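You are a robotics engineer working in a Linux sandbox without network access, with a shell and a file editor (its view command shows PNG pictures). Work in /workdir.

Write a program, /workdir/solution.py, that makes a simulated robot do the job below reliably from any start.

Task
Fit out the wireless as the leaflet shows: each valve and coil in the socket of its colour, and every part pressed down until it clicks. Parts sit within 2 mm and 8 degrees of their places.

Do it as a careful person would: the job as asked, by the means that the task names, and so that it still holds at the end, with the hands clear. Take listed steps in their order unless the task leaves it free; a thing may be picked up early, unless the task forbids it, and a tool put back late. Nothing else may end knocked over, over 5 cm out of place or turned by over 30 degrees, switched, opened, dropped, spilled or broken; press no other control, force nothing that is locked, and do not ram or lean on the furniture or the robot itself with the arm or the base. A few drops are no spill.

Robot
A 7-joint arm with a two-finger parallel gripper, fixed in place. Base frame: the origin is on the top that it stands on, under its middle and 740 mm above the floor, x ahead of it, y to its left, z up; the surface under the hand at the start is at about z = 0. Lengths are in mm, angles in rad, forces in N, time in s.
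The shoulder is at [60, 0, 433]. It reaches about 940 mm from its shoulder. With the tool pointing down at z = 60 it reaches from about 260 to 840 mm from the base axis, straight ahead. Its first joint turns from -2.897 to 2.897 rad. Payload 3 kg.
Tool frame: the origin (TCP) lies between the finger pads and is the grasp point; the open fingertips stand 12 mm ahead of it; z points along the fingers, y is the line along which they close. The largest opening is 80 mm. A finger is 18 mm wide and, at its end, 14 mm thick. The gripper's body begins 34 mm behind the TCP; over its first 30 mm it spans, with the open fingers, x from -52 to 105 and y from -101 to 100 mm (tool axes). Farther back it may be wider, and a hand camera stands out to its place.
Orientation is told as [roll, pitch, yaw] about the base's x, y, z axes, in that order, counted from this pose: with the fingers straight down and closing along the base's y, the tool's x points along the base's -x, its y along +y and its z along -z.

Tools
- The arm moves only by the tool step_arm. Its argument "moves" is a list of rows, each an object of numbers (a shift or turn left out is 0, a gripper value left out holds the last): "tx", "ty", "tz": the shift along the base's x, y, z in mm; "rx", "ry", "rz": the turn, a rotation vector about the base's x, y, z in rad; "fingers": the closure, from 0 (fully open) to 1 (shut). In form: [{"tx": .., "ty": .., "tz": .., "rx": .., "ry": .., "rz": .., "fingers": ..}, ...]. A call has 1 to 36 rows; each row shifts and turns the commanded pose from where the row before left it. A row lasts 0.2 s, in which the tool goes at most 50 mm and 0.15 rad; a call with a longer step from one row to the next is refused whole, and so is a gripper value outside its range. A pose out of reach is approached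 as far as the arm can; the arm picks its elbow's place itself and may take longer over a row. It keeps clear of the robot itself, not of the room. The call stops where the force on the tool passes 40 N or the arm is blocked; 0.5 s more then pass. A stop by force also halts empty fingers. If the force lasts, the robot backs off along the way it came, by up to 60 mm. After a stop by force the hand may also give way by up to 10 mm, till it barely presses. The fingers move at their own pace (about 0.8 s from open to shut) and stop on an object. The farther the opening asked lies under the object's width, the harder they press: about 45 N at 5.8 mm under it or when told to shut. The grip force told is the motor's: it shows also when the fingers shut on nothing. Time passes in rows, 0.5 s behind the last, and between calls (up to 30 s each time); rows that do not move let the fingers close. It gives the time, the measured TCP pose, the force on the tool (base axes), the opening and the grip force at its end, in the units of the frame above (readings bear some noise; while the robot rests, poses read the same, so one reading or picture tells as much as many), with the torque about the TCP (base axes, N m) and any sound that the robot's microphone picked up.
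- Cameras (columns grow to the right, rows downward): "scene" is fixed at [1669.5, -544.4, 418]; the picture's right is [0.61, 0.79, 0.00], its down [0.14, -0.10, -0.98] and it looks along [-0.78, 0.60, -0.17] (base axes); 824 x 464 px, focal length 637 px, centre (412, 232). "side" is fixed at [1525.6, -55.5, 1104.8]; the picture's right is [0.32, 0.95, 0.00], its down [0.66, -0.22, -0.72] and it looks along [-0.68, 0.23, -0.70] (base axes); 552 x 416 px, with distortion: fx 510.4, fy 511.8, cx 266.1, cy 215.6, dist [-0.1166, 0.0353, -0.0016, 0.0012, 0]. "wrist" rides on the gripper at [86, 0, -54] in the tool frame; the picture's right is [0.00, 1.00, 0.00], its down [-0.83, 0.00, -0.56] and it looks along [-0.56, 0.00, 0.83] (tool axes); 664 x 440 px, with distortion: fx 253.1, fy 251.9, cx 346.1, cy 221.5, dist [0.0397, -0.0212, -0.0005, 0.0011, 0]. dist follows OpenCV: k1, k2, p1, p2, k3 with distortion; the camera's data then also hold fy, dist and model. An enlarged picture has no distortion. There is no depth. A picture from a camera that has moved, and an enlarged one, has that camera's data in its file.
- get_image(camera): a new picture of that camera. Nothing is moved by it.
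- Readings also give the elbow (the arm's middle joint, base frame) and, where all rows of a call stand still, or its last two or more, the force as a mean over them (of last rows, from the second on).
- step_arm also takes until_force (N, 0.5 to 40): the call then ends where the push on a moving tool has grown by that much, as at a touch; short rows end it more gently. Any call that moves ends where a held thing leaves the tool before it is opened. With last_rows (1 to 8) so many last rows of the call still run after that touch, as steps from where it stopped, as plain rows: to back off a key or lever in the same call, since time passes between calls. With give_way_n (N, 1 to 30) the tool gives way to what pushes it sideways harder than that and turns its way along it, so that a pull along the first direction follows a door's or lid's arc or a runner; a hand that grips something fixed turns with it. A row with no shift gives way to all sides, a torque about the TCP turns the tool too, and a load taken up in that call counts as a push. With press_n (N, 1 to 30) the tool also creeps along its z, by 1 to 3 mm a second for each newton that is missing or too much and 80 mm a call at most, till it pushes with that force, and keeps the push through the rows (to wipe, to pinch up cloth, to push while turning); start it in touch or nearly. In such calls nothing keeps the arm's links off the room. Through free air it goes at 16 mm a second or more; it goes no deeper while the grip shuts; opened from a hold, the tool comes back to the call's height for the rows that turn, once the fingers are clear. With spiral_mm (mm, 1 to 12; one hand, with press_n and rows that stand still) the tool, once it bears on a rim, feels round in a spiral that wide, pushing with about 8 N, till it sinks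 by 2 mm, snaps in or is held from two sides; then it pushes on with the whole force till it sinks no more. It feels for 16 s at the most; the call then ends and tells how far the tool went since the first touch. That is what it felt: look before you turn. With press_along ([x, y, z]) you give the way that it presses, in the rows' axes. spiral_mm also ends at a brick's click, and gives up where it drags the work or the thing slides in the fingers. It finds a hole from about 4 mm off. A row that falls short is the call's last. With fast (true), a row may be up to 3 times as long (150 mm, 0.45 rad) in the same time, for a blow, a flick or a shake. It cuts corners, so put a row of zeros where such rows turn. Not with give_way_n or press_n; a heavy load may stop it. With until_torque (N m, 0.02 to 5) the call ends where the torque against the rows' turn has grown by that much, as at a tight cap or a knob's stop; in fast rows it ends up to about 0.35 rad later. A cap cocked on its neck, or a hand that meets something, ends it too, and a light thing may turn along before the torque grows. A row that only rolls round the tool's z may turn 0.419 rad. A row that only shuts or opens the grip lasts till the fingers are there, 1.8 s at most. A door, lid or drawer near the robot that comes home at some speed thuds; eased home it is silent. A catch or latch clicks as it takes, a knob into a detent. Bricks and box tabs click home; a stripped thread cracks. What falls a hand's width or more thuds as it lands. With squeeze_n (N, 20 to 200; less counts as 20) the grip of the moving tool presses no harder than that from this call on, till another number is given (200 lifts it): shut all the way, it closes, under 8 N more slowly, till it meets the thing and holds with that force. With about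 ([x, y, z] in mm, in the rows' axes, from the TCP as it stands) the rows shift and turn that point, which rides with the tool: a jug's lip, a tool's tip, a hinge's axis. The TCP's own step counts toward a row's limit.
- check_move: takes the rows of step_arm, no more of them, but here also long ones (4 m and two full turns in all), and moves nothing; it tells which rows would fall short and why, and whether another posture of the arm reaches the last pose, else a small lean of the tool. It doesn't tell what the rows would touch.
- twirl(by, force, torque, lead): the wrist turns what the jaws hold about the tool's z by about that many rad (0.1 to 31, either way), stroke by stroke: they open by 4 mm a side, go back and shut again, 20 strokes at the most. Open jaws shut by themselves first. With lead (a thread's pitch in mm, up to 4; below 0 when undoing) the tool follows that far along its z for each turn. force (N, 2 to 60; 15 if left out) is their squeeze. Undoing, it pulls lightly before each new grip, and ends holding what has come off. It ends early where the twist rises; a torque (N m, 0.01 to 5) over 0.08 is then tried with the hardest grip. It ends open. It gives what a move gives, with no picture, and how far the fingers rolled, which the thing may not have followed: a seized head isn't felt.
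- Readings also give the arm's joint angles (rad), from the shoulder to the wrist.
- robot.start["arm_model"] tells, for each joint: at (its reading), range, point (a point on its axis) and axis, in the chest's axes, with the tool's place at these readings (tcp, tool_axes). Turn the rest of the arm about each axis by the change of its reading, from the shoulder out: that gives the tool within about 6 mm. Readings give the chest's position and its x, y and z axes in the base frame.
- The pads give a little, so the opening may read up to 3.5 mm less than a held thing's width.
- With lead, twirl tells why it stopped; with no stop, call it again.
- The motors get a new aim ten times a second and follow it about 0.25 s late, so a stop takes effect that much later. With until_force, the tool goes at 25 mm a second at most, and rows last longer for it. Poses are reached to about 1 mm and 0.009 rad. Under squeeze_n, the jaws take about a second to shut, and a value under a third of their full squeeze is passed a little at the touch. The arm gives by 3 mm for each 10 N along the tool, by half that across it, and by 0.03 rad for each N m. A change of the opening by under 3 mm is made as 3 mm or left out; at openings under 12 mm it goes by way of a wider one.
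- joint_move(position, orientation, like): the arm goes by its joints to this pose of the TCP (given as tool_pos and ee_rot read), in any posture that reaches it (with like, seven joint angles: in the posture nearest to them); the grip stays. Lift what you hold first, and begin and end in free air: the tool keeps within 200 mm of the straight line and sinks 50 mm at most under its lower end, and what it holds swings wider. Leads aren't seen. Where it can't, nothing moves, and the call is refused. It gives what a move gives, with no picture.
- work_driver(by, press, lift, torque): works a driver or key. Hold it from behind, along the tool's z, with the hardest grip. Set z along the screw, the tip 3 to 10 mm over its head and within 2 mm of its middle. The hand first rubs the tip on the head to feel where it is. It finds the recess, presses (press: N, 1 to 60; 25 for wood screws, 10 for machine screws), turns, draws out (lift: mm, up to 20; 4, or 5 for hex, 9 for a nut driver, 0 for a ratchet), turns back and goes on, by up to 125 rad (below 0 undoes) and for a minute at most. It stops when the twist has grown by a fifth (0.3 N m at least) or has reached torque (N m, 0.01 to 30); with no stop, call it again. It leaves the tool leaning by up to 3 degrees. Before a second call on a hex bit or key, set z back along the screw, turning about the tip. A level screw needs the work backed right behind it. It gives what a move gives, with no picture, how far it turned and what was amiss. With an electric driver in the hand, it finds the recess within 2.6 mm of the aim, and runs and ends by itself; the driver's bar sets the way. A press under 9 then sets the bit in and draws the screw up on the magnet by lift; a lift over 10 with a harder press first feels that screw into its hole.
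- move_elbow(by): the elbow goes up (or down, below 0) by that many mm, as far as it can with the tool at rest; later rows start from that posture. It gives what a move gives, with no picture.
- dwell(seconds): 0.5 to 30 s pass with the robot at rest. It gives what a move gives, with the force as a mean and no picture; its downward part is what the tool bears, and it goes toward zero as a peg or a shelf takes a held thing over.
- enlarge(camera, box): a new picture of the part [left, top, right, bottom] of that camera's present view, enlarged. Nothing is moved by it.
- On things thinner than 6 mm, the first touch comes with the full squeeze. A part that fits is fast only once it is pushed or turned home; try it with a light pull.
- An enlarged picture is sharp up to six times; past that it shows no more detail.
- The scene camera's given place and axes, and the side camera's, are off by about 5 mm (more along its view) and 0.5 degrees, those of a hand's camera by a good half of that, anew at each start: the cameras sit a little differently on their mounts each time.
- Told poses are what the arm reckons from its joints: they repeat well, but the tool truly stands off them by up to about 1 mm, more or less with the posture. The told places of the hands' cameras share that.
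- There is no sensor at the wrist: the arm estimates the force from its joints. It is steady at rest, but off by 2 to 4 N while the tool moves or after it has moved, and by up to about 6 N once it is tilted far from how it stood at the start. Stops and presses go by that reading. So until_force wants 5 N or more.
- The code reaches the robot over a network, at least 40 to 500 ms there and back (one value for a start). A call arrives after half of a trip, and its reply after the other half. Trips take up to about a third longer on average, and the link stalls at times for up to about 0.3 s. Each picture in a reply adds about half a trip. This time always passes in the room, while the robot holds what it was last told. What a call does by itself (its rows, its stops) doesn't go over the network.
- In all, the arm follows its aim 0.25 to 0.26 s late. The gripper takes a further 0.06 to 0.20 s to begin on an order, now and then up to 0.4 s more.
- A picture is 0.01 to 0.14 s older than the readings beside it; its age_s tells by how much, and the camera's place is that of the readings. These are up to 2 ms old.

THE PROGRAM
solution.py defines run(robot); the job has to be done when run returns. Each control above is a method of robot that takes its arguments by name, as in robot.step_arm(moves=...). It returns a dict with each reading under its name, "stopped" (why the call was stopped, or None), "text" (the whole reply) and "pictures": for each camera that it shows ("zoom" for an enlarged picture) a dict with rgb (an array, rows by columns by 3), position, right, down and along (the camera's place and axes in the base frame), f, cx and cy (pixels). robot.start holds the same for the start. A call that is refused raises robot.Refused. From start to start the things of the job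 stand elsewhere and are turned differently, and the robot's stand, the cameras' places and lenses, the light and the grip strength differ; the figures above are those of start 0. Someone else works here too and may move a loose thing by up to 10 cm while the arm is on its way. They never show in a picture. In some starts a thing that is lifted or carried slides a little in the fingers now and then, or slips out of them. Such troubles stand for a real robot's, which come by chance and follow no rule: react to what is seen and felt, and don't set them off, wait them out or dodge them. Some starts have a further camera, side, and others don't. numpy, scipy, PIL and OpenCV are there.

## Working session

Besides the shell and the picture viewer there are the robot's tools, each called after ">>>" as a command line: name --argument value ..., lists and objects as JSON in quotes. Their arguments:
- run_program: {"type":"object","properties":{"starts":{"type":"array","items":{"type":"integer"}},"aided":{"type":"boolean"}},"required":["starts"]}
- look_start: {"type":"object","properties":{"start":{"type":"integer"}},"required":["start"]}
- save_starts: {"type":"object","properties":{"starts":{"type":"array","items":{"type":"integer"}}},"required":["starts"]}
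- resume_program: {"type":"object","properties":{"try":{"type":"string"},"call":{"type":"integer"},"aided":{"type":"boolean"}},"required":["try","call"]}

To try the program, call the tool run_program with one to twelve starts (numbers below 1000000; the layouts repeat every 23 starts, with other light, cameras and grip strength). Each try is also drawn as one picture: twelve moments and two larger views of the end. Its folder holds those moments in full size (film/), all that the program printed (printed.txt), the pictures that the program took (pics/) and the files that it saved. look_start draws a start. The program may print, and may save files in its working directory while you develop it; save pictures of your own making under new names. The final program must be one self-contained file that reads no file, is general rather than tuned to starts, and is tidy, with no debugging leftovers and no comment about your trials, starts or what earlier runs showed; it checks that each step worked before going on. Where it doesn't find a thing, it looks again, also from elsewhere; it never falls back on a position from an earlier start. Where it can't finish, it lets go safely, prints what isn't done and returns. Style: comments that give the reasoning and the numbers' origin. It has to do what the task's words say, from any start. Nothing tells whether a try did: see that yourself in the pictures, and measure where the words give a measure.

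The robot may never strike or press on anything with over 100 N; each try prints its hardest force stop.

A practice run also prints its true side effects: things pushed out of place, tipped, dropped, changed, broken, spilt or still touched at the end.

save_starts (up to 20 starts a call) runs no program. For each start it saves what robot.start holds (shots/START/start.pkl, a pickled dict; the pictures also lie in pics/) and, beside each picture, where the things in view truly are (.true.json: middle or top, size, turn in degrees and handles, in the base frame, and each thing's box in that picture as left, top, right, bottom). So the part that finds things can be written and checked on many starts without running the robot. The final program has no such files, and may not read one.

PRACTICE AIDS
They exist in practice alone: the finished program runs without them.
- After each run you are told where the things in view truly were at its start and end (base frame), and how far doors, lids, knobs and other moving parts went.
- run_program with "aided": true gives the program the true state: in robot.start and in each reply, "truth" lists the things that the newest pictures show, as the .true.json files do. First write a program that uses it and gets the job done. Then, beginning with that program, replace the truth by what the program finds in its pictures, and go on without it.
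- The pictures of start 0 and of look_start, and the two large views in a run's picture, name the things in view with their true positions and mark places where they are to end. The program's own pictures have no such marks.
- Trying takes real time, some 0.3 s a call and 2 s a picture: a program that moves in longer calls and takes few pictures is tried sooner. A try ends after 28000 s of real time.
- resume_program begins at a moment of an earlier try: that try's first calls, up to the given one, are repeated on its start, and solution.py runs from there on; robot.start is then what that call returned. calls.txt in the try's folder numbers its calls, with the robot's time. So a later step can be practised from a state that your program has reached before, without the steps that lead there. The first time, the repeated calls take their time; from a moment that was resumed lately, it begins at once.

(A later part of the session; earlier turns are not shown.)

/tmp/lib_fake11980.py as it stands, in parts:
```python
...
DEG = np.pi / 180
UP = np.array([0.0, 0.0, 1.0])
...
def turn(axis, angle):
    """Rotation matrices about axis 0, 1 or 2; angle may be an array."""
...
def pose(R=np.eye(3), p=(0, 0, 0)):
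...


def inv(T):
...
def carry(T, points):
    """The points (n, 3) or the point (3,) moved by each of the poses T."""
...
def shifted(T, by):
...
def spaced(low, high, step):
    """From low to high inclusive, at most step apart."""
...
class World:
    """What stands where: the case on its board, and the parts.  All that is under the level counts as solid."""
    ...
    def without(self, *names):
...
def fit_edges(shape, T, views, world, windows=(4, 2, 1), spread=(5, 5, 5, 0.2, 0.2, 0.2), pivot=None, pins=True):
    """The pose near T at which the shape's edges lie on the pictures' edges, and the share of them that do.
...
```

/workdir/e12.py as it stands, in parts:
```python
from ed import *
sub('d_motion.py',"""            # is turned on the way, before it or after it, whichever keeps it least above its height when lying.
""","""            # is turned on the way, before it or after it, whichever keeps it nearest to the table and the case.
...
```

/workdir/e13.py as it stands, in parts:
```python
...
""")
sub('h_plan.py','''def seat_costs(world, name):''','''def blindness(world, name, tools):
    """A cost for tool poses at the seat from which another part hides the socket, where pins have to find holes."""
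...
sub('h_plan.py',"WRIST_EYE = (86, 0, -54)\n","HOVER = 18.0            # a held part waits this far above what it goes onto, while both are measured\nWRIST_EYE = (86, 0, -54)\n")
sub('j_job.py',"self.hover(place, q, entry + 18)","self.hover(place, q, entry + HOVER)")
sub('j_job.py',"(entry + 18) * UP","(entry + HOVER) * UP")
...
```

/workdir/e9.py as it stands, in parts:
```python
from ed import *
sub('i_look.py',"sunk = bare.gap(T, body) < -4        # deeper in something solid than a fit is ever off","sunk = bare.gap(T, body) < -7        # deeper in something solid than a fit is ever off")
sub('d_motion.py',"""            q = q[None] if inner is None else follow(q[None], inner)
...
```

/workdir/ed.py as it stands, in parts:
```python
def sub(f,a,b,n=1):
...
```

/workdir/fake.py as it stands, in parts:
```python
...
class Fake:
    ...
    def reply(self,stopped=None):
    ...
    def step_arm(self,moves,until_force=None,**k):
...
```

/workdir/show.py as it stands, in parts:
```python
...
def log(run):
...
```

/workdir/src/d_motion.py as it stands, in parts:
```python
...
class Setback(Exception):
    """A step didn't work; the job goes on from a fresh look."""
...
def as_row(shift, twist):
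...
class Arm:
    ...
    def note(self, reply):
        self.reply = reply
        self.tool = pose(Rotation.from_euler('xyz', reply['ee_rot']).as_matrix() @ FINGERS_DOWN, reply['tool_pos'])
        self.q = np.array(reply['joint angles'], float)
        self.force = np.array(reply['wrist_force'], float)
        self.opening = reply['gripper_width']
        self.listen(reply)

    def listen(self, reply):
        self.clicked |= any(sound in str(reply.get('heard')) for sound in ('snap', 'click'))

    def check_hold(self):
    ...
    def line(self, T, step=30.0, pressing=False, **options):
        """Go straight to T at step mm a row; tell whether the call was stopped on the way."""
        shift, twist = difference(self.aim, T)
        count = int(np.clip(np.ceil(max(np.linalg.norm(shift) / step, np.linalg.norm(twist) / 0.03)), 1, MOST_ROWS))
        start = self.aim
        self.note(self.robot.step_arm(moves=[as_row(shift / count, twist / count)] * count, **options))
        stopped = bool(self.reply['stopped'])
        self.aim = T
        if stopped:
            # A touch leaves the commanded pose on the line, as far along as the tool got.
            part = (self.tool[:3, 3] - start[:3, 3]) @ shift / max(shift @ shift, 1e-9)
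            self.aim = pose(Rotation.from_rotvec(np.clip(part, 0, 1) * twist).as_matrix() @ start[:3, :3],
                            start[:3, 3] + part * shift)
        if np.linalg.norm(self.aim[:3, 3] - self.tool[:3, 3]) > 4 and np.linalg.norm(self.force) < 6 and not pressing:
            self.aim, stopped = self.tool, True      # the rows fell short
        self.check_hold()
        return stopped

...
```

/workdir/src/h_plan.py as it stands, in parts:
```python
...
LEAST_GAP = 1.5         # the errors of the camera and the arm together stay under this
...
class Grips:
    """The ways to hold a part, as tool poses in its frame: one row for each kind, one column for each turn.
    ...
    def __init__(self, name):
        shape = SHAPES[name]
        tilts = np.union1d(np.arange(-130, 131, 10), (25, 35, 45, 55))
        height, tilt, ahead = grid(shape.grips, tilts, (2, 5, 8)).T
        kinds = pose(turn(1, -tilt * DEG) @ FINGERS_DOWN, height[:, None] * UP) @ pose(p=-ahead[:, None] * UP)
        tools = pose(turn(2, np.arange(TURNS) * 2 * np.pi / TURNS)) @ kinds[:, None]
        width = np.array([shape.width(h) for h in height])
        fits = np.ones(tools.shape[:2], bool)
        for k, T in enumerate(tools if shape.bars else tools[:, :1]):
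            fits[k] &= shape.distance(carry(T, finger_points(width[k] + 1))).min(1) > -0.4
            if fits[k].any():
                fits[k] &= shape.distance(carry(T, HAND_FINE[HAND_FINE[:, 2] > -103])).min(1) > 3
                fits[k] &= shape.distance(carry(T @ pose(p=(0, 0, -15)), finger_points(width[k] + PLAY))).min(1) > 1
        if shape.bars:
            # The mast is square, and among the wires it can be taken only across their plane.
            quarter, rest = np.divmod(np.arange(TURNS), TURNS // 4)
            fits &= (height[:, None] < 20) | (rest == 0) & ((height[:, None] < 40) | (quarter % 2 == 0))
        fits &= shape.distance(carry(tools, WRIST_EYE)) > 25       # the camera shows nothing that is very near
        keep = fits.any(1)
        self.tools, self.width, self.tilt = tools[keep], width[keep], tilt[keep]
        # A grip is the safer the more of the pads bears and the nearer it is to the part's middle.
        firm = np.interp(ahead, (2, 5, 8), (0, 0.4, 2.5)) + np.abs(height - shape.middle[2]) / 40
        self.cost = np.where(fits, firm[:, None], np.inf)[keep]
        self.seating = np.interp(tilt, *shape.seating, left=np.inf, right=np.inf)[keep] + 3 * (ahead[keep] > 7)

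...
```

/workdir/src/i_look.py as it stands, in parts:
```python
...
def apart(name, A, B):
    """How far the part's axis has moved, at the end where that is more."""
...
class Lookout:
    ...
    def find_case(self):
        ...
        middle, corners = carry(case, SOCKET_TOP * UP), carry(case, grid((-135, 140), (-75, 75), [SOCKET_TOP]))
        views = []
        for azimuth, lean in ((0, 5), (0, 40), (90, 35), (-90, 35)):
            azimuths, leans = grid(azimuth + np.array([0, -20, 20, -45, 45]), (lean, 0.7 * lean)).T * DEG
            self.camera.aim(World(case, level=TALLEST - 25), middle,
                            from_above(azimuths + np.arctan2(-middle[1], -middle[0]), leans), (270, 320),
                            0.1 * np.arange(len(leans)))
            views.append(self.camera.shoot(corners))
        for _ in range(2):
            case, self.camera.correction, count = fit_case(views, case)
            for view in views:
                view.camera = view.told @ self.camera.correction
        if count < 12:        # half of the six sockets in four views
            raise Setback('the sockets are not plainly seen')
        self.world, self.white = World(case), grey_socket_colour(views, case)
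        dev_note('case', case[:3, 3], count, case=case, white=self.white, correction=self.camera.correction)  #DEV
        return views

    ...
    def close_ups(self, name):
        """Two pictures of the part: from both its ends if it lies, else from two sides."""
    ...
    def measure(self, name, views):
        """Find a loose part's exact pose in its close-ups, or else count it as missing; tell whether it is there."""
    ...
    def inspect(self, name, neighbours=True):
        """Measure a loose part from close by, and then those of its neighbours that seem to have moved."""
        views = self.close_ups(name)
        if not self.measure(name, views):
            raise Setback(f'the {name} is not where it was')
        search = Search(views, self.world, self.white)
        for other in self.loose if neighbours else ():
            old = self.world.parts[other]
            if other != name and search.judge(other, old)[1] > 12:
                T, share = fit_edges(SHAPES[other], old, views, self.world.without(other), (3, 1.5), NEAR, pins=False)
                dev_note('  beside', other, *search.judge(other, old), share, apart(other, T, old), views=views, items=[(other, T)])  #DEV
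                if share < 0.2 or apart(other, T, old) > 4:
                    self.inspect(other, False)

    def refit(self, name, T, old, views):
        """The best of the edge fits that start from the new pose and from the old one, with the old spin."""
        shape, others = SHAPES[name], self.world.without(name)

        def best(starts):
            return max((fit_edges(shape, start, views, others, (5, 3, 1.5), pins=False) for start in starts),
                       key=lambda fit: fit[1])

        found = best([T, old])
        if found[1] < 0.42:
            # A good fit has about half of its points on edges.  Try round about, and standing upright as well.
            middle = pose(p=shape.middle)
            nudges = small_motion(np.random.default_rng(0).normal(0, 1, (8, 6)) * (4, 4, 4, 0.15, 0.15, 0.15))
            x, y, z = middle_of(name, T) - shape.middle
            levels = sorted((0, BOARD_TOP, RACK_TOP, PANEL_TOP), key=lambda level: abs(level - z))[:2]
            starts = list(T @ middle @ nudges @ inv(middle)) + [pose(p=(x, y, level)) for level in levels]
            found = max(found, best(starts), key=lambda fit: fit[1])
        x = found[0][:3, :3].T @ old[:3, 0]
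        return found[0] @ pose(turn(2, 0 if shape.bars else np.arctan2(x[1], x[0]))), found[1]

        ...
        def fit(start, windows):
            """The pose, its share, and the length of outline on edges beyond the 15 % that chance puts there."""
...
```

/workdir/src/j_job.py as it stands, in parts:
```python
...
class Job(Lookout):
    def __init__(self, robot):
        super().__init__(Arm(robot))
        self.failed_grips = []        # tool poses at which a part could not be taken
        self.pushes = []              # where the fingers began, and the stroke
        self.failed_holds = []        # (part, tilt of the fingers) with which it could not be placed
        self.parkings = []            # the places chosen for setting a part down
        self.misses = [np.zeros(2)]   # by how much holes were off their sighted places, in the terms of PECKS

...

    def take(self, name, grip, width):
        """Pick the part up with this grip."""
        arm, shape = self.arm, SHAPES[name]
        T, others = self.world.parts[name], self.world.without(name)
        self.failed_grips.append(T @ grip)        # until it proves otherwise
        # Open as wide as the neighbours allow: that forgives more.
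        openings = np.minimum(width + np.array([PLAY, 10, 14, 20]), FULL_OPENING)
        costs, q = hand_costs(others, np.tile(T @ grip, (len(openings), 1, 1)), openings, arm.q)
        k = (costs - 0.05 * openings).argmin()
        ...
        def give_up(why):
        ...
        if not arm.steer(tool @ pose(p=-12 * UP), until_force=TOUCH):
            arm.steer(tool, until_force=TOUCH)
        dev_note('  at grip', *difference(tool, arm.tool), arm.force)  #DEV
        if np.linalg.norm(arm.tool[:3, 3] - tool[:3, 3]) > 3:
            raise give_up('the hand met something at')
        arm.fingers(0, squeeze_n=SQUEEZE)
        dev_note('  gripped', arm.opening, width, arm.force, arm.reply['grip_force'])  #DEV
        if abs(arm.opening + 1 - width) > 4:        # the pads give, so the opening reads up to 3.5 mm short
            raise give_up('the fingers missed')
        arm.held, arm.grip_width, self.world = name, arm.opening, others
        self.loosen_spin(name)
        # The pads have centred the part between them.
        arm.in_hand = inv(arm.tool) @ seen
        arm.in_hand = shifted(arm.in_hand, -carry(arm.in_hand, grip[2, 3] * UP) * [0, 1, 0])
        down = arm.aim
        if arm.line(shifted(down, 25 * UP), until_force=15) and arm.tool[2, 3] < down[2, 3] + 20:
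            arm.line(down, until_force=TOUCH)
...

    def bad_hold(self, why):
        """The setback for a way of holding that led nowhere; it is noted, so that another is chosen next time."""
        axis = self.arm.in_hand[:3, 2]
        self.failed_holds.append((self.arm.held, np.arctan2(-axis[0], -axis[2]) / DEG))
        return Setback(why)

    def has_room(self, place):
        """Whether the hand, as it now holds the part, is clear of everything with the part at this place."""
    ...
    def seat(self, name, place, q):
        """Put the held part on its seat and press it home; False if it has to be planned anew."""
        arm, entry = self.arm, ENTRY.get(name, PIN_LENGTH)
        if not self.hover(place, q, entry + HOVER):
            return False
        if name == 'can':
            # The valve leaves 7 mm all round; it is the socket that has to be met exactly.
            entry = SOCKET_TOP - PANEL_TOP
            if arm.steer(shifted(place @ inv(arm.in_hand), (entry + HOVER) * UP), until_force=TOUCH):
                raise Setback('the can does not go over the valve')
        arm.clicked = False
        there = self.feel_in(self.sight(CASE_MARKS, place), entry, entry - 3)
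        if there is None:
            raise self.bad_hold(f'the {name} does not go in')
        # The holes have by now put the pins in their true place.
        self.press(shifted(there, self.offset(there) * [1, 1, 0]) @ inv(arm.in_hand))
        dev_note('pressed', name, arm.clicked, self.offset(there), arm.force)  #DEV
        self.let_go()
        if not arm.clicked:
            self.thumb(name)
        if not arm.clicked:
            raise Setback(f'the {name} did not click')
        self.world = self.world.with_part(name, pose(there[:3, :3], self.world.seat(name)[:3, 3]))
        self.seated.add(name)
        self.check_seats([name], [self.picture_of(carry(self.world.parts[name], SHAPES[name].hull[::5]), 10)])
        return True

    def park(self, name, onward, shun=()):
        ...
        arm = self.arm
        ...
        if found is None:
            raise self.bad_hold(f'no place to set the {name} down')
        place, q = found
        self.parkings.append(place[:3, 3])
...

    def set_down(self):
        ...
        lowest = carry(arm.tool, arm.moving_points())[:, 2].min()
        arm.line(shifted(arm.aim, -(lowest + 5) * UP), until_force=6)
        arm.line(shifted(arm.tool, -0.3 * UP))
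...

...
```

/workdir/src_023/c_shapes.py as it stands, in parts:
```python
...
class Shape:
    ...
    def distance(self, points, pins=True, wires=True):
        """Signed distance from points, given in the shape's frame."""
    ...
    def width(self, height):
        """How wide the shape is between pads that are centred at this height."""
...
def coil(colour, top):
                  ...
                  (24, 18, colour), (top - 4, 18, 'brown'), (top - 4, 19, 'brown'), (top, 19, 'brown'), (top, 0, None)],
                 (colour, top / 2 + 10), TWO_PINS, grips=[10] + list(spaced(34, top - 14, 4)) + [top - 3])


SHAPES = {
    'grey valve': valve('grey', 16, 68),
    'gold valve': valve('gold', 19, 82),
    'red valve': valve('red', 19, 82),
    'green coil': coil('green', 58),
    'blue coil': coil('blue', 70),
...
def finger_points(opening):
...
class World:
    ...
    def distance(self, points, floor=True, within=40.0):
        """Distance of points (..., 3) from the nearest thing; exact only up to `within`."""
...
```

```bash
cd /workdir && python show.py 028_start6902 232,237,241,255 >/dev/null 2>&1
```

```text
(no output)
```

View /workdir/pics/a.png

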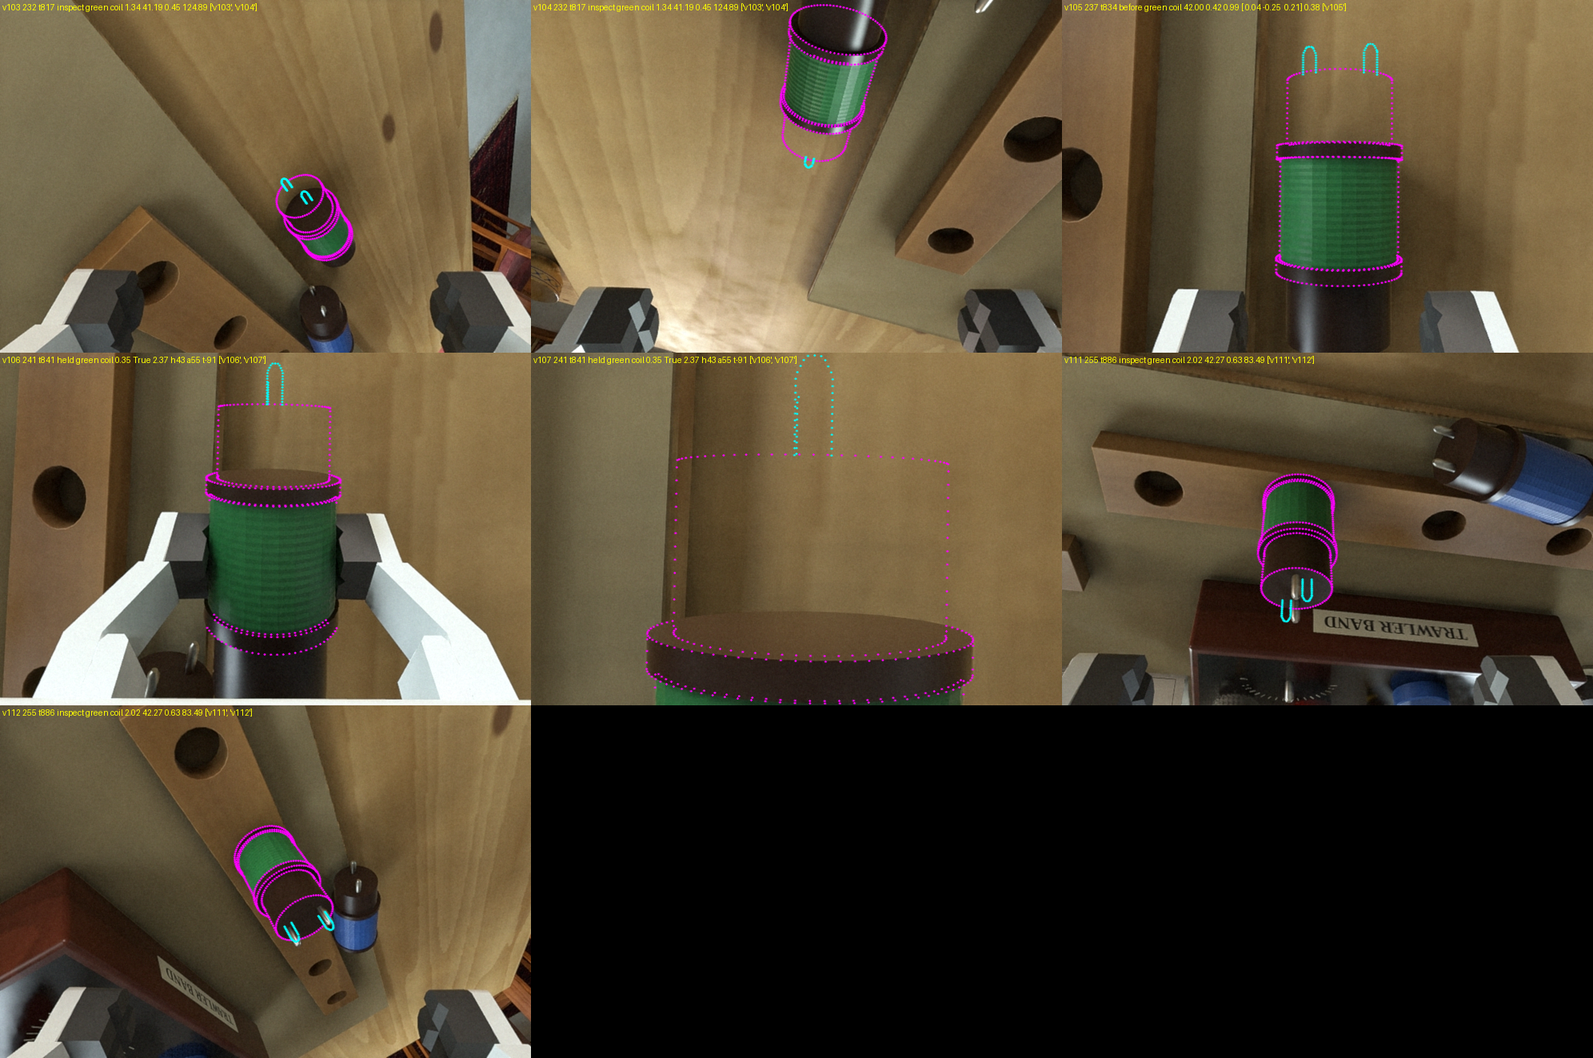

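```bash
cd /workdir && cat > e14.py <<'E'
from ed import *
sub('i_look.py','''        views = self.close_ups(name)
        if not self.measure(name, views):
            raise Setback(f'the {name} is not where it was')
''','''        for _ in range(2):
            old, views = self.world.parts[name], self.close_ups(name)
            if not self.measure(name, views):
                raise Setback(f'the {name} is not where it was')
            if apart(name, old, self.world.parts[name]) < 25:        # else the pictures may show only a part of it
                break
''')
sub('i_look.py','''        found = best([T, old])
''','''        found = best([T, old])
        if shape.hides_spin:
            # A coil's winding fits just as well end for end, and so does a valve's glass; only the base tells.
            found = max(found, best([found[0] @ pose(turn(0, np.pi), 2 * shape.key[1] * UP)]), key=lambda fit: fit[1])
''')
sub('c_shapes.py',"grips=[10] + list(spaced(34, top - 14, 4))","grips=[7] + list(spaced(34, top - 14, 4))")
sub('h_plan.py',"""            fits[k] &= shape.distance(carry(T, finger_points(width[k] + 1))).min(1) > -0.4
""","""            for error in (-LEAST_GAP, LEAST_GAP):        # also then no corner of a pad may land on a flange
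                fits[k] &= shape.distance(carry(T, finger_points(width[k] + 1)) + error * UP).min(1) > -0.4
""")
sub('j_job.py','''    def bad_hold(self, why):
        """The setback for a way of holding that led nowhere; it is noted, so that another is chosen next time."""
        axis = self.arm.in_hand[:3, 2]
        self.failed_holds.append((self.arm.held, np.arctan2(-axis[0], -axis[2]) / DEG))
        return Setback(why)

''','')
sub('j_job.py','''    def take(self, name, grip, width):''','''    def bad_hold(self, name, in_hand):
        """Note a way of holding that led nowhere, so that another is chosen next time."""
        self.failed_holds.append((name, np.arctan2(-in_hand[0, 2], -in_hand[2, 2]) / DEG))

    def take(self, name, grip, width):''')
sub('j_job.py',"""            raise give_up('the fingers missed')""","""            self.bad_hold(name, inv(grip))
            raise give_up('the fingers missed')""")
sub('j_job.py',"""            raise self.bad_hold(f'the {name} does not go in')""","""            self.bad_hold(name, arm.in_hand)
            raise Setback(f'the {name} does not go in')""")
sub('j_job.py',"""            raise self.bad_hold(f'no place to set the {name} down')""","""            self.bad_hold(name, arm.in_hand)
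            raise Setback(f'no place to set the {name} down')""")
sub('j_job.py',"with which it could not be placed","with which it could not be held or placed")
sub('j_job.py',"arm.line(shifted(arm.aim, -(lowest + 5) * UP), until_force=6)","arm.line(shifted(arm.aim, -(lowest + 5) * UP), step=2.5, until_force=6)")
sub('d_motion.py',"""        self.listen(reply)

""","""        self.listen(reply)
        if 'now the measured one' in str(reply.get('stopped')):        # as after a stop at 40 N
            self.aim = self.tool

""")
sub('d_motion.py',"""        start = self.aim
        self.note(self.robot.step_arm(moves=[as_row(shift / count, twist / count)] * count, **options))
        stopped = bool(self.reply['stopped'])
        self.aim = T
        if stopped:
""","""        start, reply = self.aim, self.robot.step_arm(moves=[as_row(shift / count, twist / count)] * count, **options)
        self.aim, stopped = T, bool(reply['stopped'])
        if stopped:
""")
sub('d_motion.py',"part = (self.tool[:3, 3] - start[:3, 3]) @ shift","part = (reply['tool_pos'] - start[:3, 3]) @ shift")
sub('d_motion.py',"""                            start[:3, 3] + part * shift)
""","""                            start[:3, 3] + part * shift)
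        self.note(reply)
""")
E
cat > t49.py <<'E'
from data import *
for n in SHAPES:
    g=Grips(n); G=g.tools[:,0]; h=(G[:,2,3]+0).round()
    print(n,len(g.tilt),np.isfinite(g.cost).sum(),np.isfinite(g.seating).sum())
E
python t49.py; PYTHONPATH=. python e14.py; python t49.py; sed -n '/def line/,/return stopped/p' src/d_motion.py
```

```text
grey valve 325 11700 93
gold valve 502 18072 141
red valve 502 18072 141
green coil 405 14580 104
blue coil 623 22418 164
can 291 10476 201
aerial 239 1808 197
knob 282 10152 189
grey valve 325 11700 93
gold valve 502 18072 141
red valve 502 18072 141
green coil 320 11520 85
blue coil 541 19466 146
can 291 10476 201
aerial 239 1808 197
knob 263 9468 177
    def line(self, T, step=30.0, pressing=False, **options):
        """Go straight to T at step mm a row; tell whether the call was stopped on the way."""
        shift, twist = difference(self.aim, T)
        count = int(np.clip(np.ceil(max(np.linalg.norm(shift) / step, np.linalg.norm(twist) / 0.03)), 1, MOST_ROWS))
        start, reply = self.aim, self.robot.step_arm(moves=[as_row(shift / count, twist / count)] * count, **options)
        self.aim, stopped = T, bool(reply['stopped'])
        if stopped:
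            # A touch leaves the commanded pose on the line, as far along as the tool got.
            part = (reply['tool_pos'] - start[:3, 3]) @ shift / max(shift @ shift, 1e-9)
            self.aim = pose(Rotation.from_rotvec(np.clip(part, 0, 1) * twist).as_matrix() @ start[:3, :3],
                            start[:3, 3] + part * shift)
        self.note(reply)
        if np.linalg.norm(self.aim[:3, 3] - self.tool[:3, 3]) > 4 and np.linalg.norm(self.force) < 6 and not pressing:
            self.aim, stopped = self.tool, True      # the rows fell short
        self.check_hold()
        return stopped
```

```bash
cd /workdir && cat > e15.py <<'E'
from ed import *
sub('h_plan.py',"""            for error in (-LEAST_GAP, LEAST_GAP):        # also then no corner of a pad may land on a flange
                fits[k] &= shape.distance(carry(T, finger_points(width[k] + 1)) + error * UP).min(1) > -0.4
""","""            # No corner of a pad may land on a flange; nor on a high one, should the hand be a little off.
            for room, error in ((1, 0), (3, -LEAST_GAP), (3, LEAST_GAP)):
                fits[k] &= shape.distance(carry(T, finger_points(width[k] + room)) + error * UP).min(1) > -0.4
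""")
E
PYTHONPATH=. python e15.py; python t49.py; cat > t50.py <<'E'
import os; os.environ['OMP_NUM_THREADS']=os.environ['OPENBLAS_NUM_THREADS']='1'
from show import *
rows=[]
for d in sorted(glob.glob('runs/02[678]_*'))[int(sys.argv[1])::2]:
    L=log(d)
    for n in L['notes']:
        w=n['line'].split()
        if w[2]=='inspect' and w[4] in('valve','coil'):
            name,T=n['items'][0]; sh=SHAPES[name]; V=[L['views'][k] for k in n['views']]; W=World(L['case'],n['parts']).without(name)
            a=fit_edges(sh,T,V,W,(5,3,1.5),pins=False)[1]; b=fit_edges(sh,T@pose(turn(0,np.pi),2*sh.key[1]*UP),V,W,(5,3,1.5),pins=False)[1]
            rows.append((b-a,a,b,d[5:],n['line'][:60]))
rows.sort(reverse=True); print(len(rows))
for r in rows[:7]: print('%.2f %.2f %.2f %s %s'%r)
E
python t50.py 0 > o1.txt 2>&1 & python t50.py 1 > o2.txt 2>&1; wait; cat o1.txt o2.txt
```

```text
grey valve 325 11700 93
gold valve 502 18072 141
red valve 502 18072 141
green coil 421 15156 107
blue coil 639 22994 167
can 291 10476 201
aerial 239 1808 197
knob 263 9468 177
222
0.19 0.45 0.64 028_start6902 232 t817 inspect green coil 1.34 41.19 0.45 124.89 ['v103', 
-0.02 0.44 0.42 028_start6913 15 t104 inspect green coil 2.30 35.67 0.51 0.96 ['v13', 'v14
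-0.03 0.63 0.61 028_start6902 255 t886 inspect green coil 2.02 42.27 0.63 83.49 ['v111', '
-0.04 0.62 0.58 028_start6902 319 t1105 inspect green coil 2.14 42.44 0.62 1.84 ['v129', '
-0.04 0.64 0.60 028_start6902 287 t993 inspect green coil 1.44 40.28 0.64 0.81 ['v120', 'v
-0.05 0.61 0.56 028_start6902 265 t925 inspect green coil 2.19 42.45 0.61 0.66 ['v114', 'v
-0.05 0.63 0.58 028_start6902 307 t1062 inspect green coil 1.39 42.40 0.63 0.51 ['v126', '
220
-0.04 0.19 0.15 026_start4606 367 t1419 inspect green coil 0.81 14.78 0.16 8.82 ['v203', '
-0.05 0.17 0.13 026_start4606 365 t1365 inspect green coil 1.44 13.96 0.16 21.23 ['v195', 
-0.05 0.51 0.47 026_start4606 360 t1307 inspect green coil 1.98 5.49 0.51 3.22 ['v185', 'v
-0.07 0.23 0.17 026_start4606 363 t1345 inspect green coil 1.11 13.35 0.19 18.15 ['v193', 
-0.08 0.59 0.51 027_start4608 24 t208 inspect blue coil 2.05 39.99 0.59 0.20 ['v25', 'v26'
-0.08 0.61 0.53 027_start4608 11 t94 inspect blue coil 2.08 40.23 0.61 0.35 ['v11', 'v12']
-0.09 0.26 0.17 026_start4606 295 t922 inspect green coil 0.36 0.47 0.19 9.97 ['v134', 'v1
```

```bash
cd /workdir && cat > e16.py <<'E'
from ed import *
sub('i_look.py','''            found = max(found, best([found[0] @ pose(turn(0, np.pi), 2 * shape.key[1] * UP)]), key=lambda fit: fit[1])
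''','''            flipped = best([found[0] @ pose(turn(0, np.pi), 2 * shape.key[1] * UP)])
            found = flipped if flipped[1] > 1.1 * found[1] else found
''')
E
PYTHONPATH=. python e16.py; (timeout 500 python fake.py 2 2 0 real > o1.txt 2>&1; timeout 300 python fake.py 203 204 0.2 >> o1.txt 2>&1) & timeout 560 python fake.py 205 207 0.2 > o2.txt 2>&1; wait; cat o1.txt o2.txt; python build.py
```

```text
2 real2 OK  drops 0 takes 10 push 0 touch 0 0 cpu 107 
203 case7 parts17 OK  drops 5 takes 15 push 1 touch 0 0 cpu 194 
205 case12 parts20 OK  drops 1 takes 14 push 2 touch 0 0 cpu 172 
206 case12 parts19 OK  drops 4 takes 14 push 2 touch 0 0 cpu 174 
207 case2 parts6 OK  drops 2 takes 12 push 0 touch 4 -4 cpu 100 
2757 lines
```

>>> run_program --starts '[6902,6918,6919,6921,9201,9202,9203,9204,9206,9208,9211,9213]'

```text
start 6902: the program ran to its end; ended at 859 s after 411 calls; force stops 0; side effects: none; picture: runs/029_start6902/film.png
truly, at the start (base frame, mm): grey radio valve middle [381.0, -383.0, 26.0], turned 90.0 degrees; gold radio valve middle [282.0, -440.0, 19.0], turned -157.0 degrees; red radio valve middle [640.0, -345.0, 60.0], turned 0.0 degrees; green tuning coil middle [628.0, -436.0, 19.0], turned -175.0 degrees; blue tuning coil middle [471.0, -393.0, 29.0], turned 79.0 degrees; frame aerial middle [786.0, -272.0, 20.0], turned -145.0 degrees; screening can middle [211.0, -228.0, 35.0], turned 116.0 degrees; tuning knob middle [245.0, -145.0, 24.0], turned 0.0 degrees; wireless case middle [480.0, -175.0, 46.0], turned 0.0 degrees; beige work board middle [480.0, -240.0, 12.0], turned 0.0 degrees
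truly, at the end (base frame, mm): grey radio valve middle [382.0, -137.0, 109.0], turned 90.0 degrees; gold radio valve middle [453.0, -137.0, 116.0], turned -90.0 degrees; red radio valve middle [519.0, -137.0, 116.0], turned 91.0 degrees; green tuning coil middle [382.0, -215.0, 104.0], turned 0.0 degrees; blue tuning coil middle [452.0, -215.0, 110.0], turned 0.0 degrees; frame aerial middle [585.0, -137.0, 142.0], turned 180.0 degrees; screening can middle [382.0, -137.0, 115.0], turned 28.0 degrees; tuning knob middle [550.0, -215.0, 82.0], turned 102.0 degrees; wireless case middle [480.0, -175.0, 46.0], turned 0.0 degrees; beige work board middle [480.0, -240.0, 12.0], turned 0.0 degrees
Setback: the green coil left the fingers
All parts are seated and have clicked.
seated 8 setbacks 1 sim 858 real 1689 cpu 207 views 120

start 6918: the program ran to its end; ended at 826 s after 423 calls; force stops 0; side effects: none; picture: runs/029_start6918/film.png
truly, at the start (base frame, mm): grey radio valve middle [516.0, -102.0, 16.0], turned -177.0 degrees; gold radio valve middle [551.0, 74.0, 29.0], turned 138.0 degrees; red radio valve middle [633.0, 274.0, 29.0], turned 64.0 degrees; green tuning coil middle [358.0, -69.0, 29.0], turned -148.0 degrees; blue tuning coil middle [709.0, 237.0, 29.0], turned -57.0 degrees; frame aerial middle [654.0, 373.0, 22.0], turned -128.0 degrees; screening can middle [273.0, 32.0, 36.0], turned -157.0 degrees; tuning knob middle [267.0, -70.0, 24.0], turned -140.0 degrees
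truly, at the end (base frame, mm): grey radio valve middle [297.0, 174.0, 109.0], turned 135.0 degrees; gold radio valve middle [346.0, 223.0, 116.0], turned -45.0 degrees; red radio valve middle [393.0, 270.0, 116.0], turned 135.0 degrees; green tuning coil middle [352.0, 118.0, 104.0], turned 45.0 degrees; blue tuning coil middle [401.0, 168.0, 110.0], turned 44.0 degrees; frame aerial middle [440.0, 317.0, 142.0], turned -135.0 degrees; screening can middle [297.0, 174.0, 115.0], turned 76.0 degrees; tuning knob middle [471.0, 237.0, 82.0], turned 138.0 degrees; wireless case middle [393.0, 216.0, 46.0], turned 45.0 degrees; beige work board middle [439.0, 170.0, 12.0], turned 45.0 degrees
Setback: the blue coil left the fingers
Setback: the blue coil does not go in
All parts are seated and have clicked.
seated 8 setbacks 2 sim 826 real 1719 cpu 204 views 129

start 6919: the program ran to its end; ended at 845 s after 464 calls; force stops 0; side effects: none; picture: runs/029_start6919/film.png
truly, at the start (base frame, mm): grey radio valve middle [514.0, -47.0, 26.0], turned -8.0 degrees; gold radio valve middle [573.0, 7.0, 29.0], turned 98.0 degrees; red radio valve middle [671.0, 265.0, 29.0], turned 90.0 degrees; green tuning coil middle [378.0, -78.0, 29.0], turned -179.0 degrees; blue tuning coil middle [767.0, 238.0, 29.0], turned 0.0 degrees; frame aerial middle [735.0, 353.0, 25.0], turned -84.0 degrees; screening can middle [315.0, -7.0, 36.0], turned 81.0 degrees; tuning knob middle [334.0, 76.0, 24.0], turned 33.0 degrees; wireless case middle [463.0, 216.0, 46.0], turned 45.0 degrees; beige work board middle [509.0, 170.0, 12.0], turned 45.0 degrees
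truly, at the end (base frame, mm): grey radio valve middle [367.0, 173.0, 109.0], turned 134.0 degrees; gold radio valve middle [417.0, 223.0, 116.0], turned 45.0 degrees; red radio valve middle [464.0, 270.0, 116.0], turned -45.0 degrees; green tuning coil middle [423.0, 118.0, 104.0], turned -135.0 degrees; blue tuning coil middle [472.0, 168.0, 110.0], turned 45.0 degrees; frame aerial middle [511.0, 317.0, 142.0], turned -136.0 degrees; screening can middle [367.0, 173.0, 115.0], turned 0.0 degrees; tuning knob middle [541.0, 237.0, 82.0], turned 121.0 degrees; wireless case middle [464.0, 216.0, 46.0], turned 45.0 degrees; beige work board middle [509.0, 170.0, 12.0], turned 45.0 degrees
All parts are seated and have clicked.
seated 8 setbacks 0 sim 844 real 1719 cpu 194 views 133

start 6921: the program ran to its end; ended at 865 s after 490 calls; force stops 0; side effects: none; picture: runs/029_start6921/film.png
truly, at the start (base frame, mm): grey radio valve middle [438.0, 480.0, 16.0], turned -154.0 degrees; gold radio valve middle [434.0, 542.0, 21.0], turned 72.0 degrees; red radio valve middle [299.0, 633.0, 29.0], turned 98.0 degrees; green tuning coil middle [447.0, 352.0, 19.0], turned -120.0 degrees; blue tuning coil middle [439.0, 419.0, 19.0], turned 31.0 degrees; frame aerial middle [259.0, 731.0, 23.0], turned 35.0 degrees; screening can middle [280.0, 141.0, 36.0], turned 60.0 degrees; tuning knob middle [226.0, 237.0, 24.0], turned -104.0 degrees
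truly, at the end (base frame, mm): grey radio valve middle [137.0, 332.0, 109.0], turned -180.0 degrees; gold radio valve middle [137.0, 402.0, 116.0], turned 90.0 degrees; red radio valve middle [138.0, 469.0, 116.0], turned 1.0 degrees; green tuning coil middle [215.0, 332.0, 104.0], turned 90.0 degrees; blue tuning coil middle [215.0, 402.0, 110.0], turned -90.0 degrees; frame aerial middle [137.0, 535.0, 142.0], turned -90.0 degrees; screening can middle [137.0, 332.0, 115.0], turned 4.0 degrees; tuning knob middle [215.0, 500.0, 82.0], turned -46.0 degrees; wireless case middle [175.0, 430.0, 46.0], turned 90.0 degrees; beige work board middle [240.0, 430.0, 12.0], turned 90.0 degrees
All parts are seated and have clicked.
seated 8 setbacks 0 sim 864 real 1701 cpu 198 views 135

start 9201: the program ran to its end; ended at 1493 s after 656 calls; force stops 0; side effects: none; picture: runs/029_start9201/film.png
truly, at the start (base frame, mm): grey radio valve middle [388.0, -330.0, 16.0], turned -99.0 degrees; gold radio valve middle [421.0, -174.0, 29.0], turned 91.0 degrees; red radio valve middle [651.0, -226.0, 29.0], turned -36.0 degrees; green tuning coil middle [329.0, -187.0, 29.0], turned 74.0 degrees; blue tuning coil middle [549.0, -327.0, 23.0], turned -115.0 degrees; frame aerial middle [675.0, -160.0, 86.0], turned 0.0 degrees; screening can middle [260.0, -132.0, 36.0], turned 6.0 degrees; tuning knob middle [236.0, -57.0, 24.0], turned 149.0 degrees; wireless case middle [430.0, -75.0, 46.0], turned 0.0 degrees; beige work board middle [430.0, -140.0, 12.0], turned 0.0 degrees
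truly, at the end (base frame, mm): grey radio valve middle [332.0, -37.0, 109.0], turned 0.0 degrees; gold radio valve middle [402.0, -37.0, 116.0], turned -90.0 degrees; red radio valve middle [468.0, -37.0, 116.0], turned -90.0 degrees; green tuning coil middle [332.0, -115.0, 104.0], turned 0.0 degrees; blue tuning coil middle [402.0, -115.0, 110.0], turned 0.0 degrees; frame aerial middle [535.0, -37.0, 142.0], turned -1.0 degrees; screening can middle [332.0, -37.0, 115.0], turned 116.0 degrees; tuning knob middle [500.0, -115.0, 82.0], turned -50.0 degrees; wireless case middle [430.0, -75.0, 46.0], turned 0.0 degrees; beige work board middle [430.0, -140.0, 12.0], turned 0.0 degrees
Setback: the knob is not where it was
Setback: the arm came to an unfit posture
Setback: the can left the fingers
Setback: the red valve left the fingers
All parts are seated and have clicked.
seated 8 setbacks 4 sim 1493 real 2664 cpu 458 views 197

start 9202: the program ran to its end; ended at 806 s after 439 calls; force stops 0; side effects: none; picture: runs/029_start9202/film.png
truly, at the start (base frame, mm): grey radio valve middle [381.0, -383.0, 26.0], turned 90.0 degrees; gold radio valve middle [282.0, -440.0, 19.0], turned -157.0 degrees; red radio valve middle [640.0, -345.0, 60.0], turned 0.0 degrees; green tuning coil middle [628.0, -436.0, 19.0], turned -175.0 degrees; blue tuning coil middle [471.0, -393.0, 29.0], turned 79.0 degrees; frame aerial middle [786.0, -271.0, 20.0], turned -145.0 degrees; screening can middle [211.0, -228.0, 35.0], turned 116.0 degrees; tuning knob middle [245.0, -145.0, 24.0], turned 0.0 degrees; wireless case middle [480.0, -175.0, 46.0], turned 0.0 degrees; beige work board middle [480.0, -240.0, 12.0], turned 0.0 degrees
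truly, at the end (base frame, mm): grey radio valve middle [383.0, -137.0, 109.0], turned 90.0 degrees; gold radio valve middle [453.0, -137.0, 116.0], turned -89.0 degrees; red radio valve middle [519.0, -137.0, 116.0], turned 91.0 degrees; green tuning coil middle [383.0, -215.0, 104.0], turned -180.0 degrees; blue tuning coil middle [453.0, -215.0, 110.0], turned 0.0 degrees; frame aerial middle [586.0, -137.0, 142.0], turned 180.0 degrees; screening can middle [383.0, -137.0, 115.0], turned -46.0 degrees; tuning knob middle [551.0, -215.0, 82.0], turned 99.0 degrees; wireless case middle [481.0, -175.0, 46.0], turned 0.0 degrees; beige work board middle [480.0, -240.0, 12.0], turned 0.0 degrees
All parts are seated and have clicked.
seated 8 setbacks 0 sim 806 real 1697 cpu 218 views 124

start 9203: the program ran to its end; ended at 1297 s after 588 calls; force stops 0; side effects: none; picture: runs/029_start9203/film.png
truly, at the start (base frame, mm): grey radio valve middle [533.0, 112.0, 17.0], turned -39.0 degrees; gold radio valve middle [508.0, 258.0, 29.0], turned 79.0 degrees; red radio valve middle [696.0, 232.0, 29.0], turned 20.0 degrees; green tuning coil middle [259.0, 171.0, 29.0], turned 164.0 degrees; blue tuning coil middle [386.0, 119.0, 21.0], turned -90.0 degrees; frame aerial middle [790.0, 253.0, 18.0], turned 98.0 degrees; screening can middle [216.0, 271.0, 36.0], turned 102.0 degrees; tuning knob middle [310.0, 255.0, 24.0], turned 93.0 degrees; beige work board middle [480.0, 310.0, 12.0], turned 0.0 degrees; wireless case middle [480.0, 375.0, 46.0], turned 0.0 degrees
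truly, at the end (base frame, mm): grey radio valve middle [382.0, 413.0, 109.0], turned -88.0 degrees; gold radio valve middle [452.0, 413.0, 116.0], turned -89.0 degrees; red radio valve middle [519.0, 413.0, 116.0], turned 1.0 degrees; green tuning coil middle [382.0, 335.0, 104.0], turned -180.0 degrees; blue tuning coil middle [452.0, 335.0, 110.0], turned 1.0 degrees; frame aerial middle [585.0, 413.0, 142.0], turned -180.0 degrees; screening can middle [382.0, 413.0, 115.0], turned -30.0 degrees; tuning knob middle [550.0, 335.0, 82.0], turned 123.0 degrees; wireless case middle [480.0, 375.0, 46.0], turned 0.0 degrees; beige work board middle [480.0, 310.0, 12.0], turned 0.0 degrees
Setback: the grey valve left the fingers
Setback: the red valve left the fingers
All parts are seated and have clicked.
seated 8 setbacks 2 sim 1296 real 2362 cpu 277 views 168

start 9204: the program ran to its end; ended at 1092 s after 501 calls; force stops 0; side effects: none; picture: runs/029_start9204/film.png
truly, at the start (base frame, mm): grey radio valve middle [547.0, 99.0, 16.0], turned -137.0 degrees; gold radio valve middle [269.0, 184.0, 29.0], turned -3.0 degrees; red radio valve middle [728.0, 201.0, 29.0], turned -18.0 degrees; green tuning coil middle [490.0, 260.0, 29.0], turned 82.0 degrees; blue tuning coil middle [498.0, 126.0, 24.0], turned -155.0 degrees; frame aerial middle [725.0, 290.0, 86.0], turned 0.0 degrees; screening can middle [251.0, 257.0, 36.0], turned 111.0 degrees; tuning knob middle [245.0, 405.0, 24.0], turned 0.0 degrees
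truly, at the end (base frame, mm): grey radio valve middle [382.0, 414.0, 109.0], turned -90.0 degrees; gold radio valve middle [453.0, 414.0, 116.0], turned 1.0 degrees; red radio valve middle [518.0, 413.0, 116.0], turned -179.0 degrees; green tuning coil middle [382.0, 335.0, 104.0], turned 0.0 degrees; blue tuning coil middle [452.0, 335.0, 110.0], turned 1.0 degrees; frame aerial middle [585.0, 414.0, 142.0], turned -1.0 degrees; screening can middle [382.0, 413.0, 115.0], turned -166.0 degrees; tuning knob middle [550.0, 336.0, 82.0], turned 130.0 degrees; wireless case middle [480.0, 375.0, 46.0], turned 0.0 degrees; beige work board middle [480.0, 310.0, 12.0], turned 0.0 degrees
All parts are seated and have clicked.
seated 8 setbacks 0 sim 1092 real 2047 cpu 249 views 142

start 9206: the program ran to its end; ended at 964 s after 480 calls; force stops 0; side effects: none; picture: runs/029_start9206/film.png
truly, at the start (base frame, mm): grey radio valve middle [346.0, 265.0, 26.0], turned -84.0 degrees; gold radio valve middle [455.0, 437.0, 19.0], turned 58.0 degrees; red radio valve middle [326.0, 711.0, 29.0], turned 155.0 degrees; green tuning coil middle [432.0, 560.0, 20.0], turned -56.0 degrees; blue tuning coil middle [437.0, 487.0, 19.0], turned -83.0 degrees; frame aerial middle [260.0, 725.0, 86.0], turned 90.0 degrees; screening can middle [265.0, 293.0, 36.0], turned 127.0 degrees; tuning knob middle [145.0, 281.0, 24.0], turned 112.0 degrees; wireless case middle [175.0, 480.0, 46.0], turned 90.0 degrees; beige work board middle [240.0, 480.0, 12.0], turned 90.0 degrees
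truly, at the end (base frame, mm): grey radio valve middle [137.0, 382.0, 109.0], turned 0.0 degrees; gold radio valve middle [138.0, 453.0, 116.0], turned -180.0 degrees; red radio valve middle [137.0, 519.0, 116.0], turned 90.0 degrees; green tuning coil middle [215.0, 382.0, 104.0], turned -90.0 degrees; blue tuning coil middle [215.0, 452.0, 110.0], turned 90.0 degrees; frame aerial middle [137.0, 585.0, 142.0], turned 90.0 degrees; screening can middle [137.0, 382.0, 115.0], turned -148.0 degrees; tuning knob middle [215.0, 550.0, 82.0], turned -150.0 degrees; wireless case middle [175.0, 480.0, 46.0], turned 90.0 degrees; beige work board middle [240.0, 480.0, 12.0], turned 90.0 degrees
All parts are seated and have clicked.
seated 8 setbacks 0 sim 963 real 1864 cpu 209 views 131

start 9208: the program ran to its end; ended at 1119 s after 524 calls; force stops 1, the hardest at 40 N; side effects: none; picture: runs/029_start9208/film.png
truly, at the start (base frame, mm): grey radio valve middle [341.0, -70.0, 26.0], turned 129.0 degrees; gold radio valve middle [402.0, 53.0, 29.0], turned 138.0 degrees; red radio valve middle [603.0, 273.0, 52.0], turned -34.0 degrees; green tuning coil middle [574.0, 33.0, 21.0], turned -100.0 degrees; blue tuning coil middle [568.0, 225.0, 29.0], turned 127.0 degrees; frame aerial middle [640.0, 347.0, 28.0], turned -177.0 degrees; screening can middle [276.0, -25.0, 36.0], turned 46.0 degrees; tuning knob middle [260.0, 139.0, 24.0], turned -101.0 degrees; wireless case middle [428.0, 251.0, 46.0], turned 45.0 degrees; beige work board middle [474.0, 205.0, 12.0], turned 45.0 degrees
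truly, at the end (base frame, mm): grey radio valve middle [332.0, 208.0, 109.0], turned 135.0 degrees; gold radio valve middle [381.0, 258.0, 116.0], turned 45.0 degrees; red radio valve middle [429.0, 305.0, 116.0], turned 135.0 degrees; green tuning coil middle [387.0, 153.0, 104.0], turned -135.0 degrees; blue tuning coil middle [436.0, 203.0, 110.0], turned 45.0 degrees; frame aerial middle [475.0, 352.0, 142.0], turned -135.0 degrees; screening can middle [332.0, 208.0, 115.0], turned -44.0 degrees; tuning knob middle [506.0, 272.0, 82.0], turned 18.0 degrees; wireless case middle [428.0, 251.0, 46.0], turned 45.0 degrees; beige work board middle [474.0, 205.0, 12.0], turned 45.0 degrees
All parts are seated and have clicked.
seated 8 setbacks 0 sim 1118 real 2232 cpu 347 views 151

start 9211: the program ran to its end; ended at 898 s after 500 calls; force stops 0; side effects: none; picture: runs/029_start9211/film.png
truly, at the start (base frame, mm): grey radio valve middle [386.0, 435.0, 17.0], turned -56.0 degrees; gold radio valve middle [383.0, 568.0, 22.0], turned 30.0 degrees; red radio valve middle [295.0, 640.0, 60.0], turned 90.0 degrees; green tuning coil middle [247.0, 478.0, 29.0], turned -146.0 degrees; blue tuning coil middle [274.0, 744.0, 29.0], turned 163.0 degrees; frame aerial middle [210.0, 725.0, 86.0], turned 90.0 degrees; screening can middle [211.0, 271.0, 36.0], turned -139.0 degrees; tuning knob middle [111.0, 278.0, 24.0], turned 23.0 degrees; wireless case middle [125.0, 480.0, 46.0], turned 90.0 degrees; beige work board middle [190.0, 480.0, 12.0], turned 90.0 degrees
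truly, at the end (base frame, mm): grey radio valve middle [88.0, 382.0, 109.0], turned -180.0 degrees; gold radio valve middle [88.0, 453.0, 116.0], turned 90.0 degrees; red radio valve middle [88.0, 519.0, 116.0], turned -180.0 degrees; green tuning coil middle [166.0, 382.0, 104.0], turned -90.0 degrees; blue tuning coil middle [166.0, 452.0, 110.0], turned 89.0 degrees; frame aerial middle [88.0, 585.0, 142.0], turned 89.0 degrees; screening can middle [88.0, 382.0, 115.0], turned 20.0 degrees; tuning knob middle [166.0, 550.0, 82.0], turned 161.0 degrees; wireless case middle [126.0, 480.0, 46.0], turned 90.0 degrees; beige work board middle [190.0, 480.0, 12.0], turned 90.0 degrees
All parts are seated and have clicked.
seated 8 setbacks 0 sim 897 real 1808 cpu 220 views 135

start 9213: the program ran to its end; ended at 1071 s after 561 calls; force stops 0; side effects: none; picture: runs/029_start9213/film.png
truly, at the start (base frame, mm): grey radio valve middle [465.0, -30.0, 26.0], turned 154.0 degrees; gold radio valve middle [731.0, 23.0, 19.0], turned -65.0 degrees; red radio valve middle [654.0, 249.0, 29.0], turned -141.0 degrees; green tuning coil middle [573.0, 228.0, 37.0], turned -135.0 degrees; blue tuning coil middle [558.0, 25.0, 19.0], turned -22.0 degrees; frame aerial middle [671.0, 388.0, 16.0], turned 35.0 degrees; screening can middle [285.0, -44.0, 36.0], turned 88.0 degrees; tuning knob middle [246.0, 82.0, 24.0], turned 47.0 degrees; wireless case middle [392.0, 216.0, 46.0], turned 45.0 degrees; beige work board middle [438.0, 170.0, 12.0], turned 45.0 degrees
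truly, at the end (base frame, mm): grey radio valve middle [296.0, 173.0, 109.0], turned 135.0 degrees; gold radio valve middle [346.0, 223.0, 116.0], turned 135.0 degrees; red radio valve middle [393.0, 270.0, 116.0], turned -45.0 degrees; green tuning coil middle [351.0, 118.0, 104.0], turned -136.0 degrees; blue tuning coil middle [401.0, 168.0, 110.0], turned -135.0 degrees; frame aerial middle [440.0, 317.0, 142.0], turned -135.0 degrees; screening can middle [296.0, 173.0, 115.0], turned 145.0 degrees; tuning knob middle [470.0, 237.0, 82.0], turned -84.0 degrees; wireless case middle [392.0, 216.0, 46.0], turned 45.0 degrees; beige work board middle [438.0, 170.0, 12.0], turned 45.0 degrees
Setback: the gold valve left the fingers
Setback: the aerial left the fingers
Setback: the blue coil left the fingers
All parts are seated and have clicked.
seated 8 setbacks 3 sim 1071 real 1965 cpu 273 views 168
```

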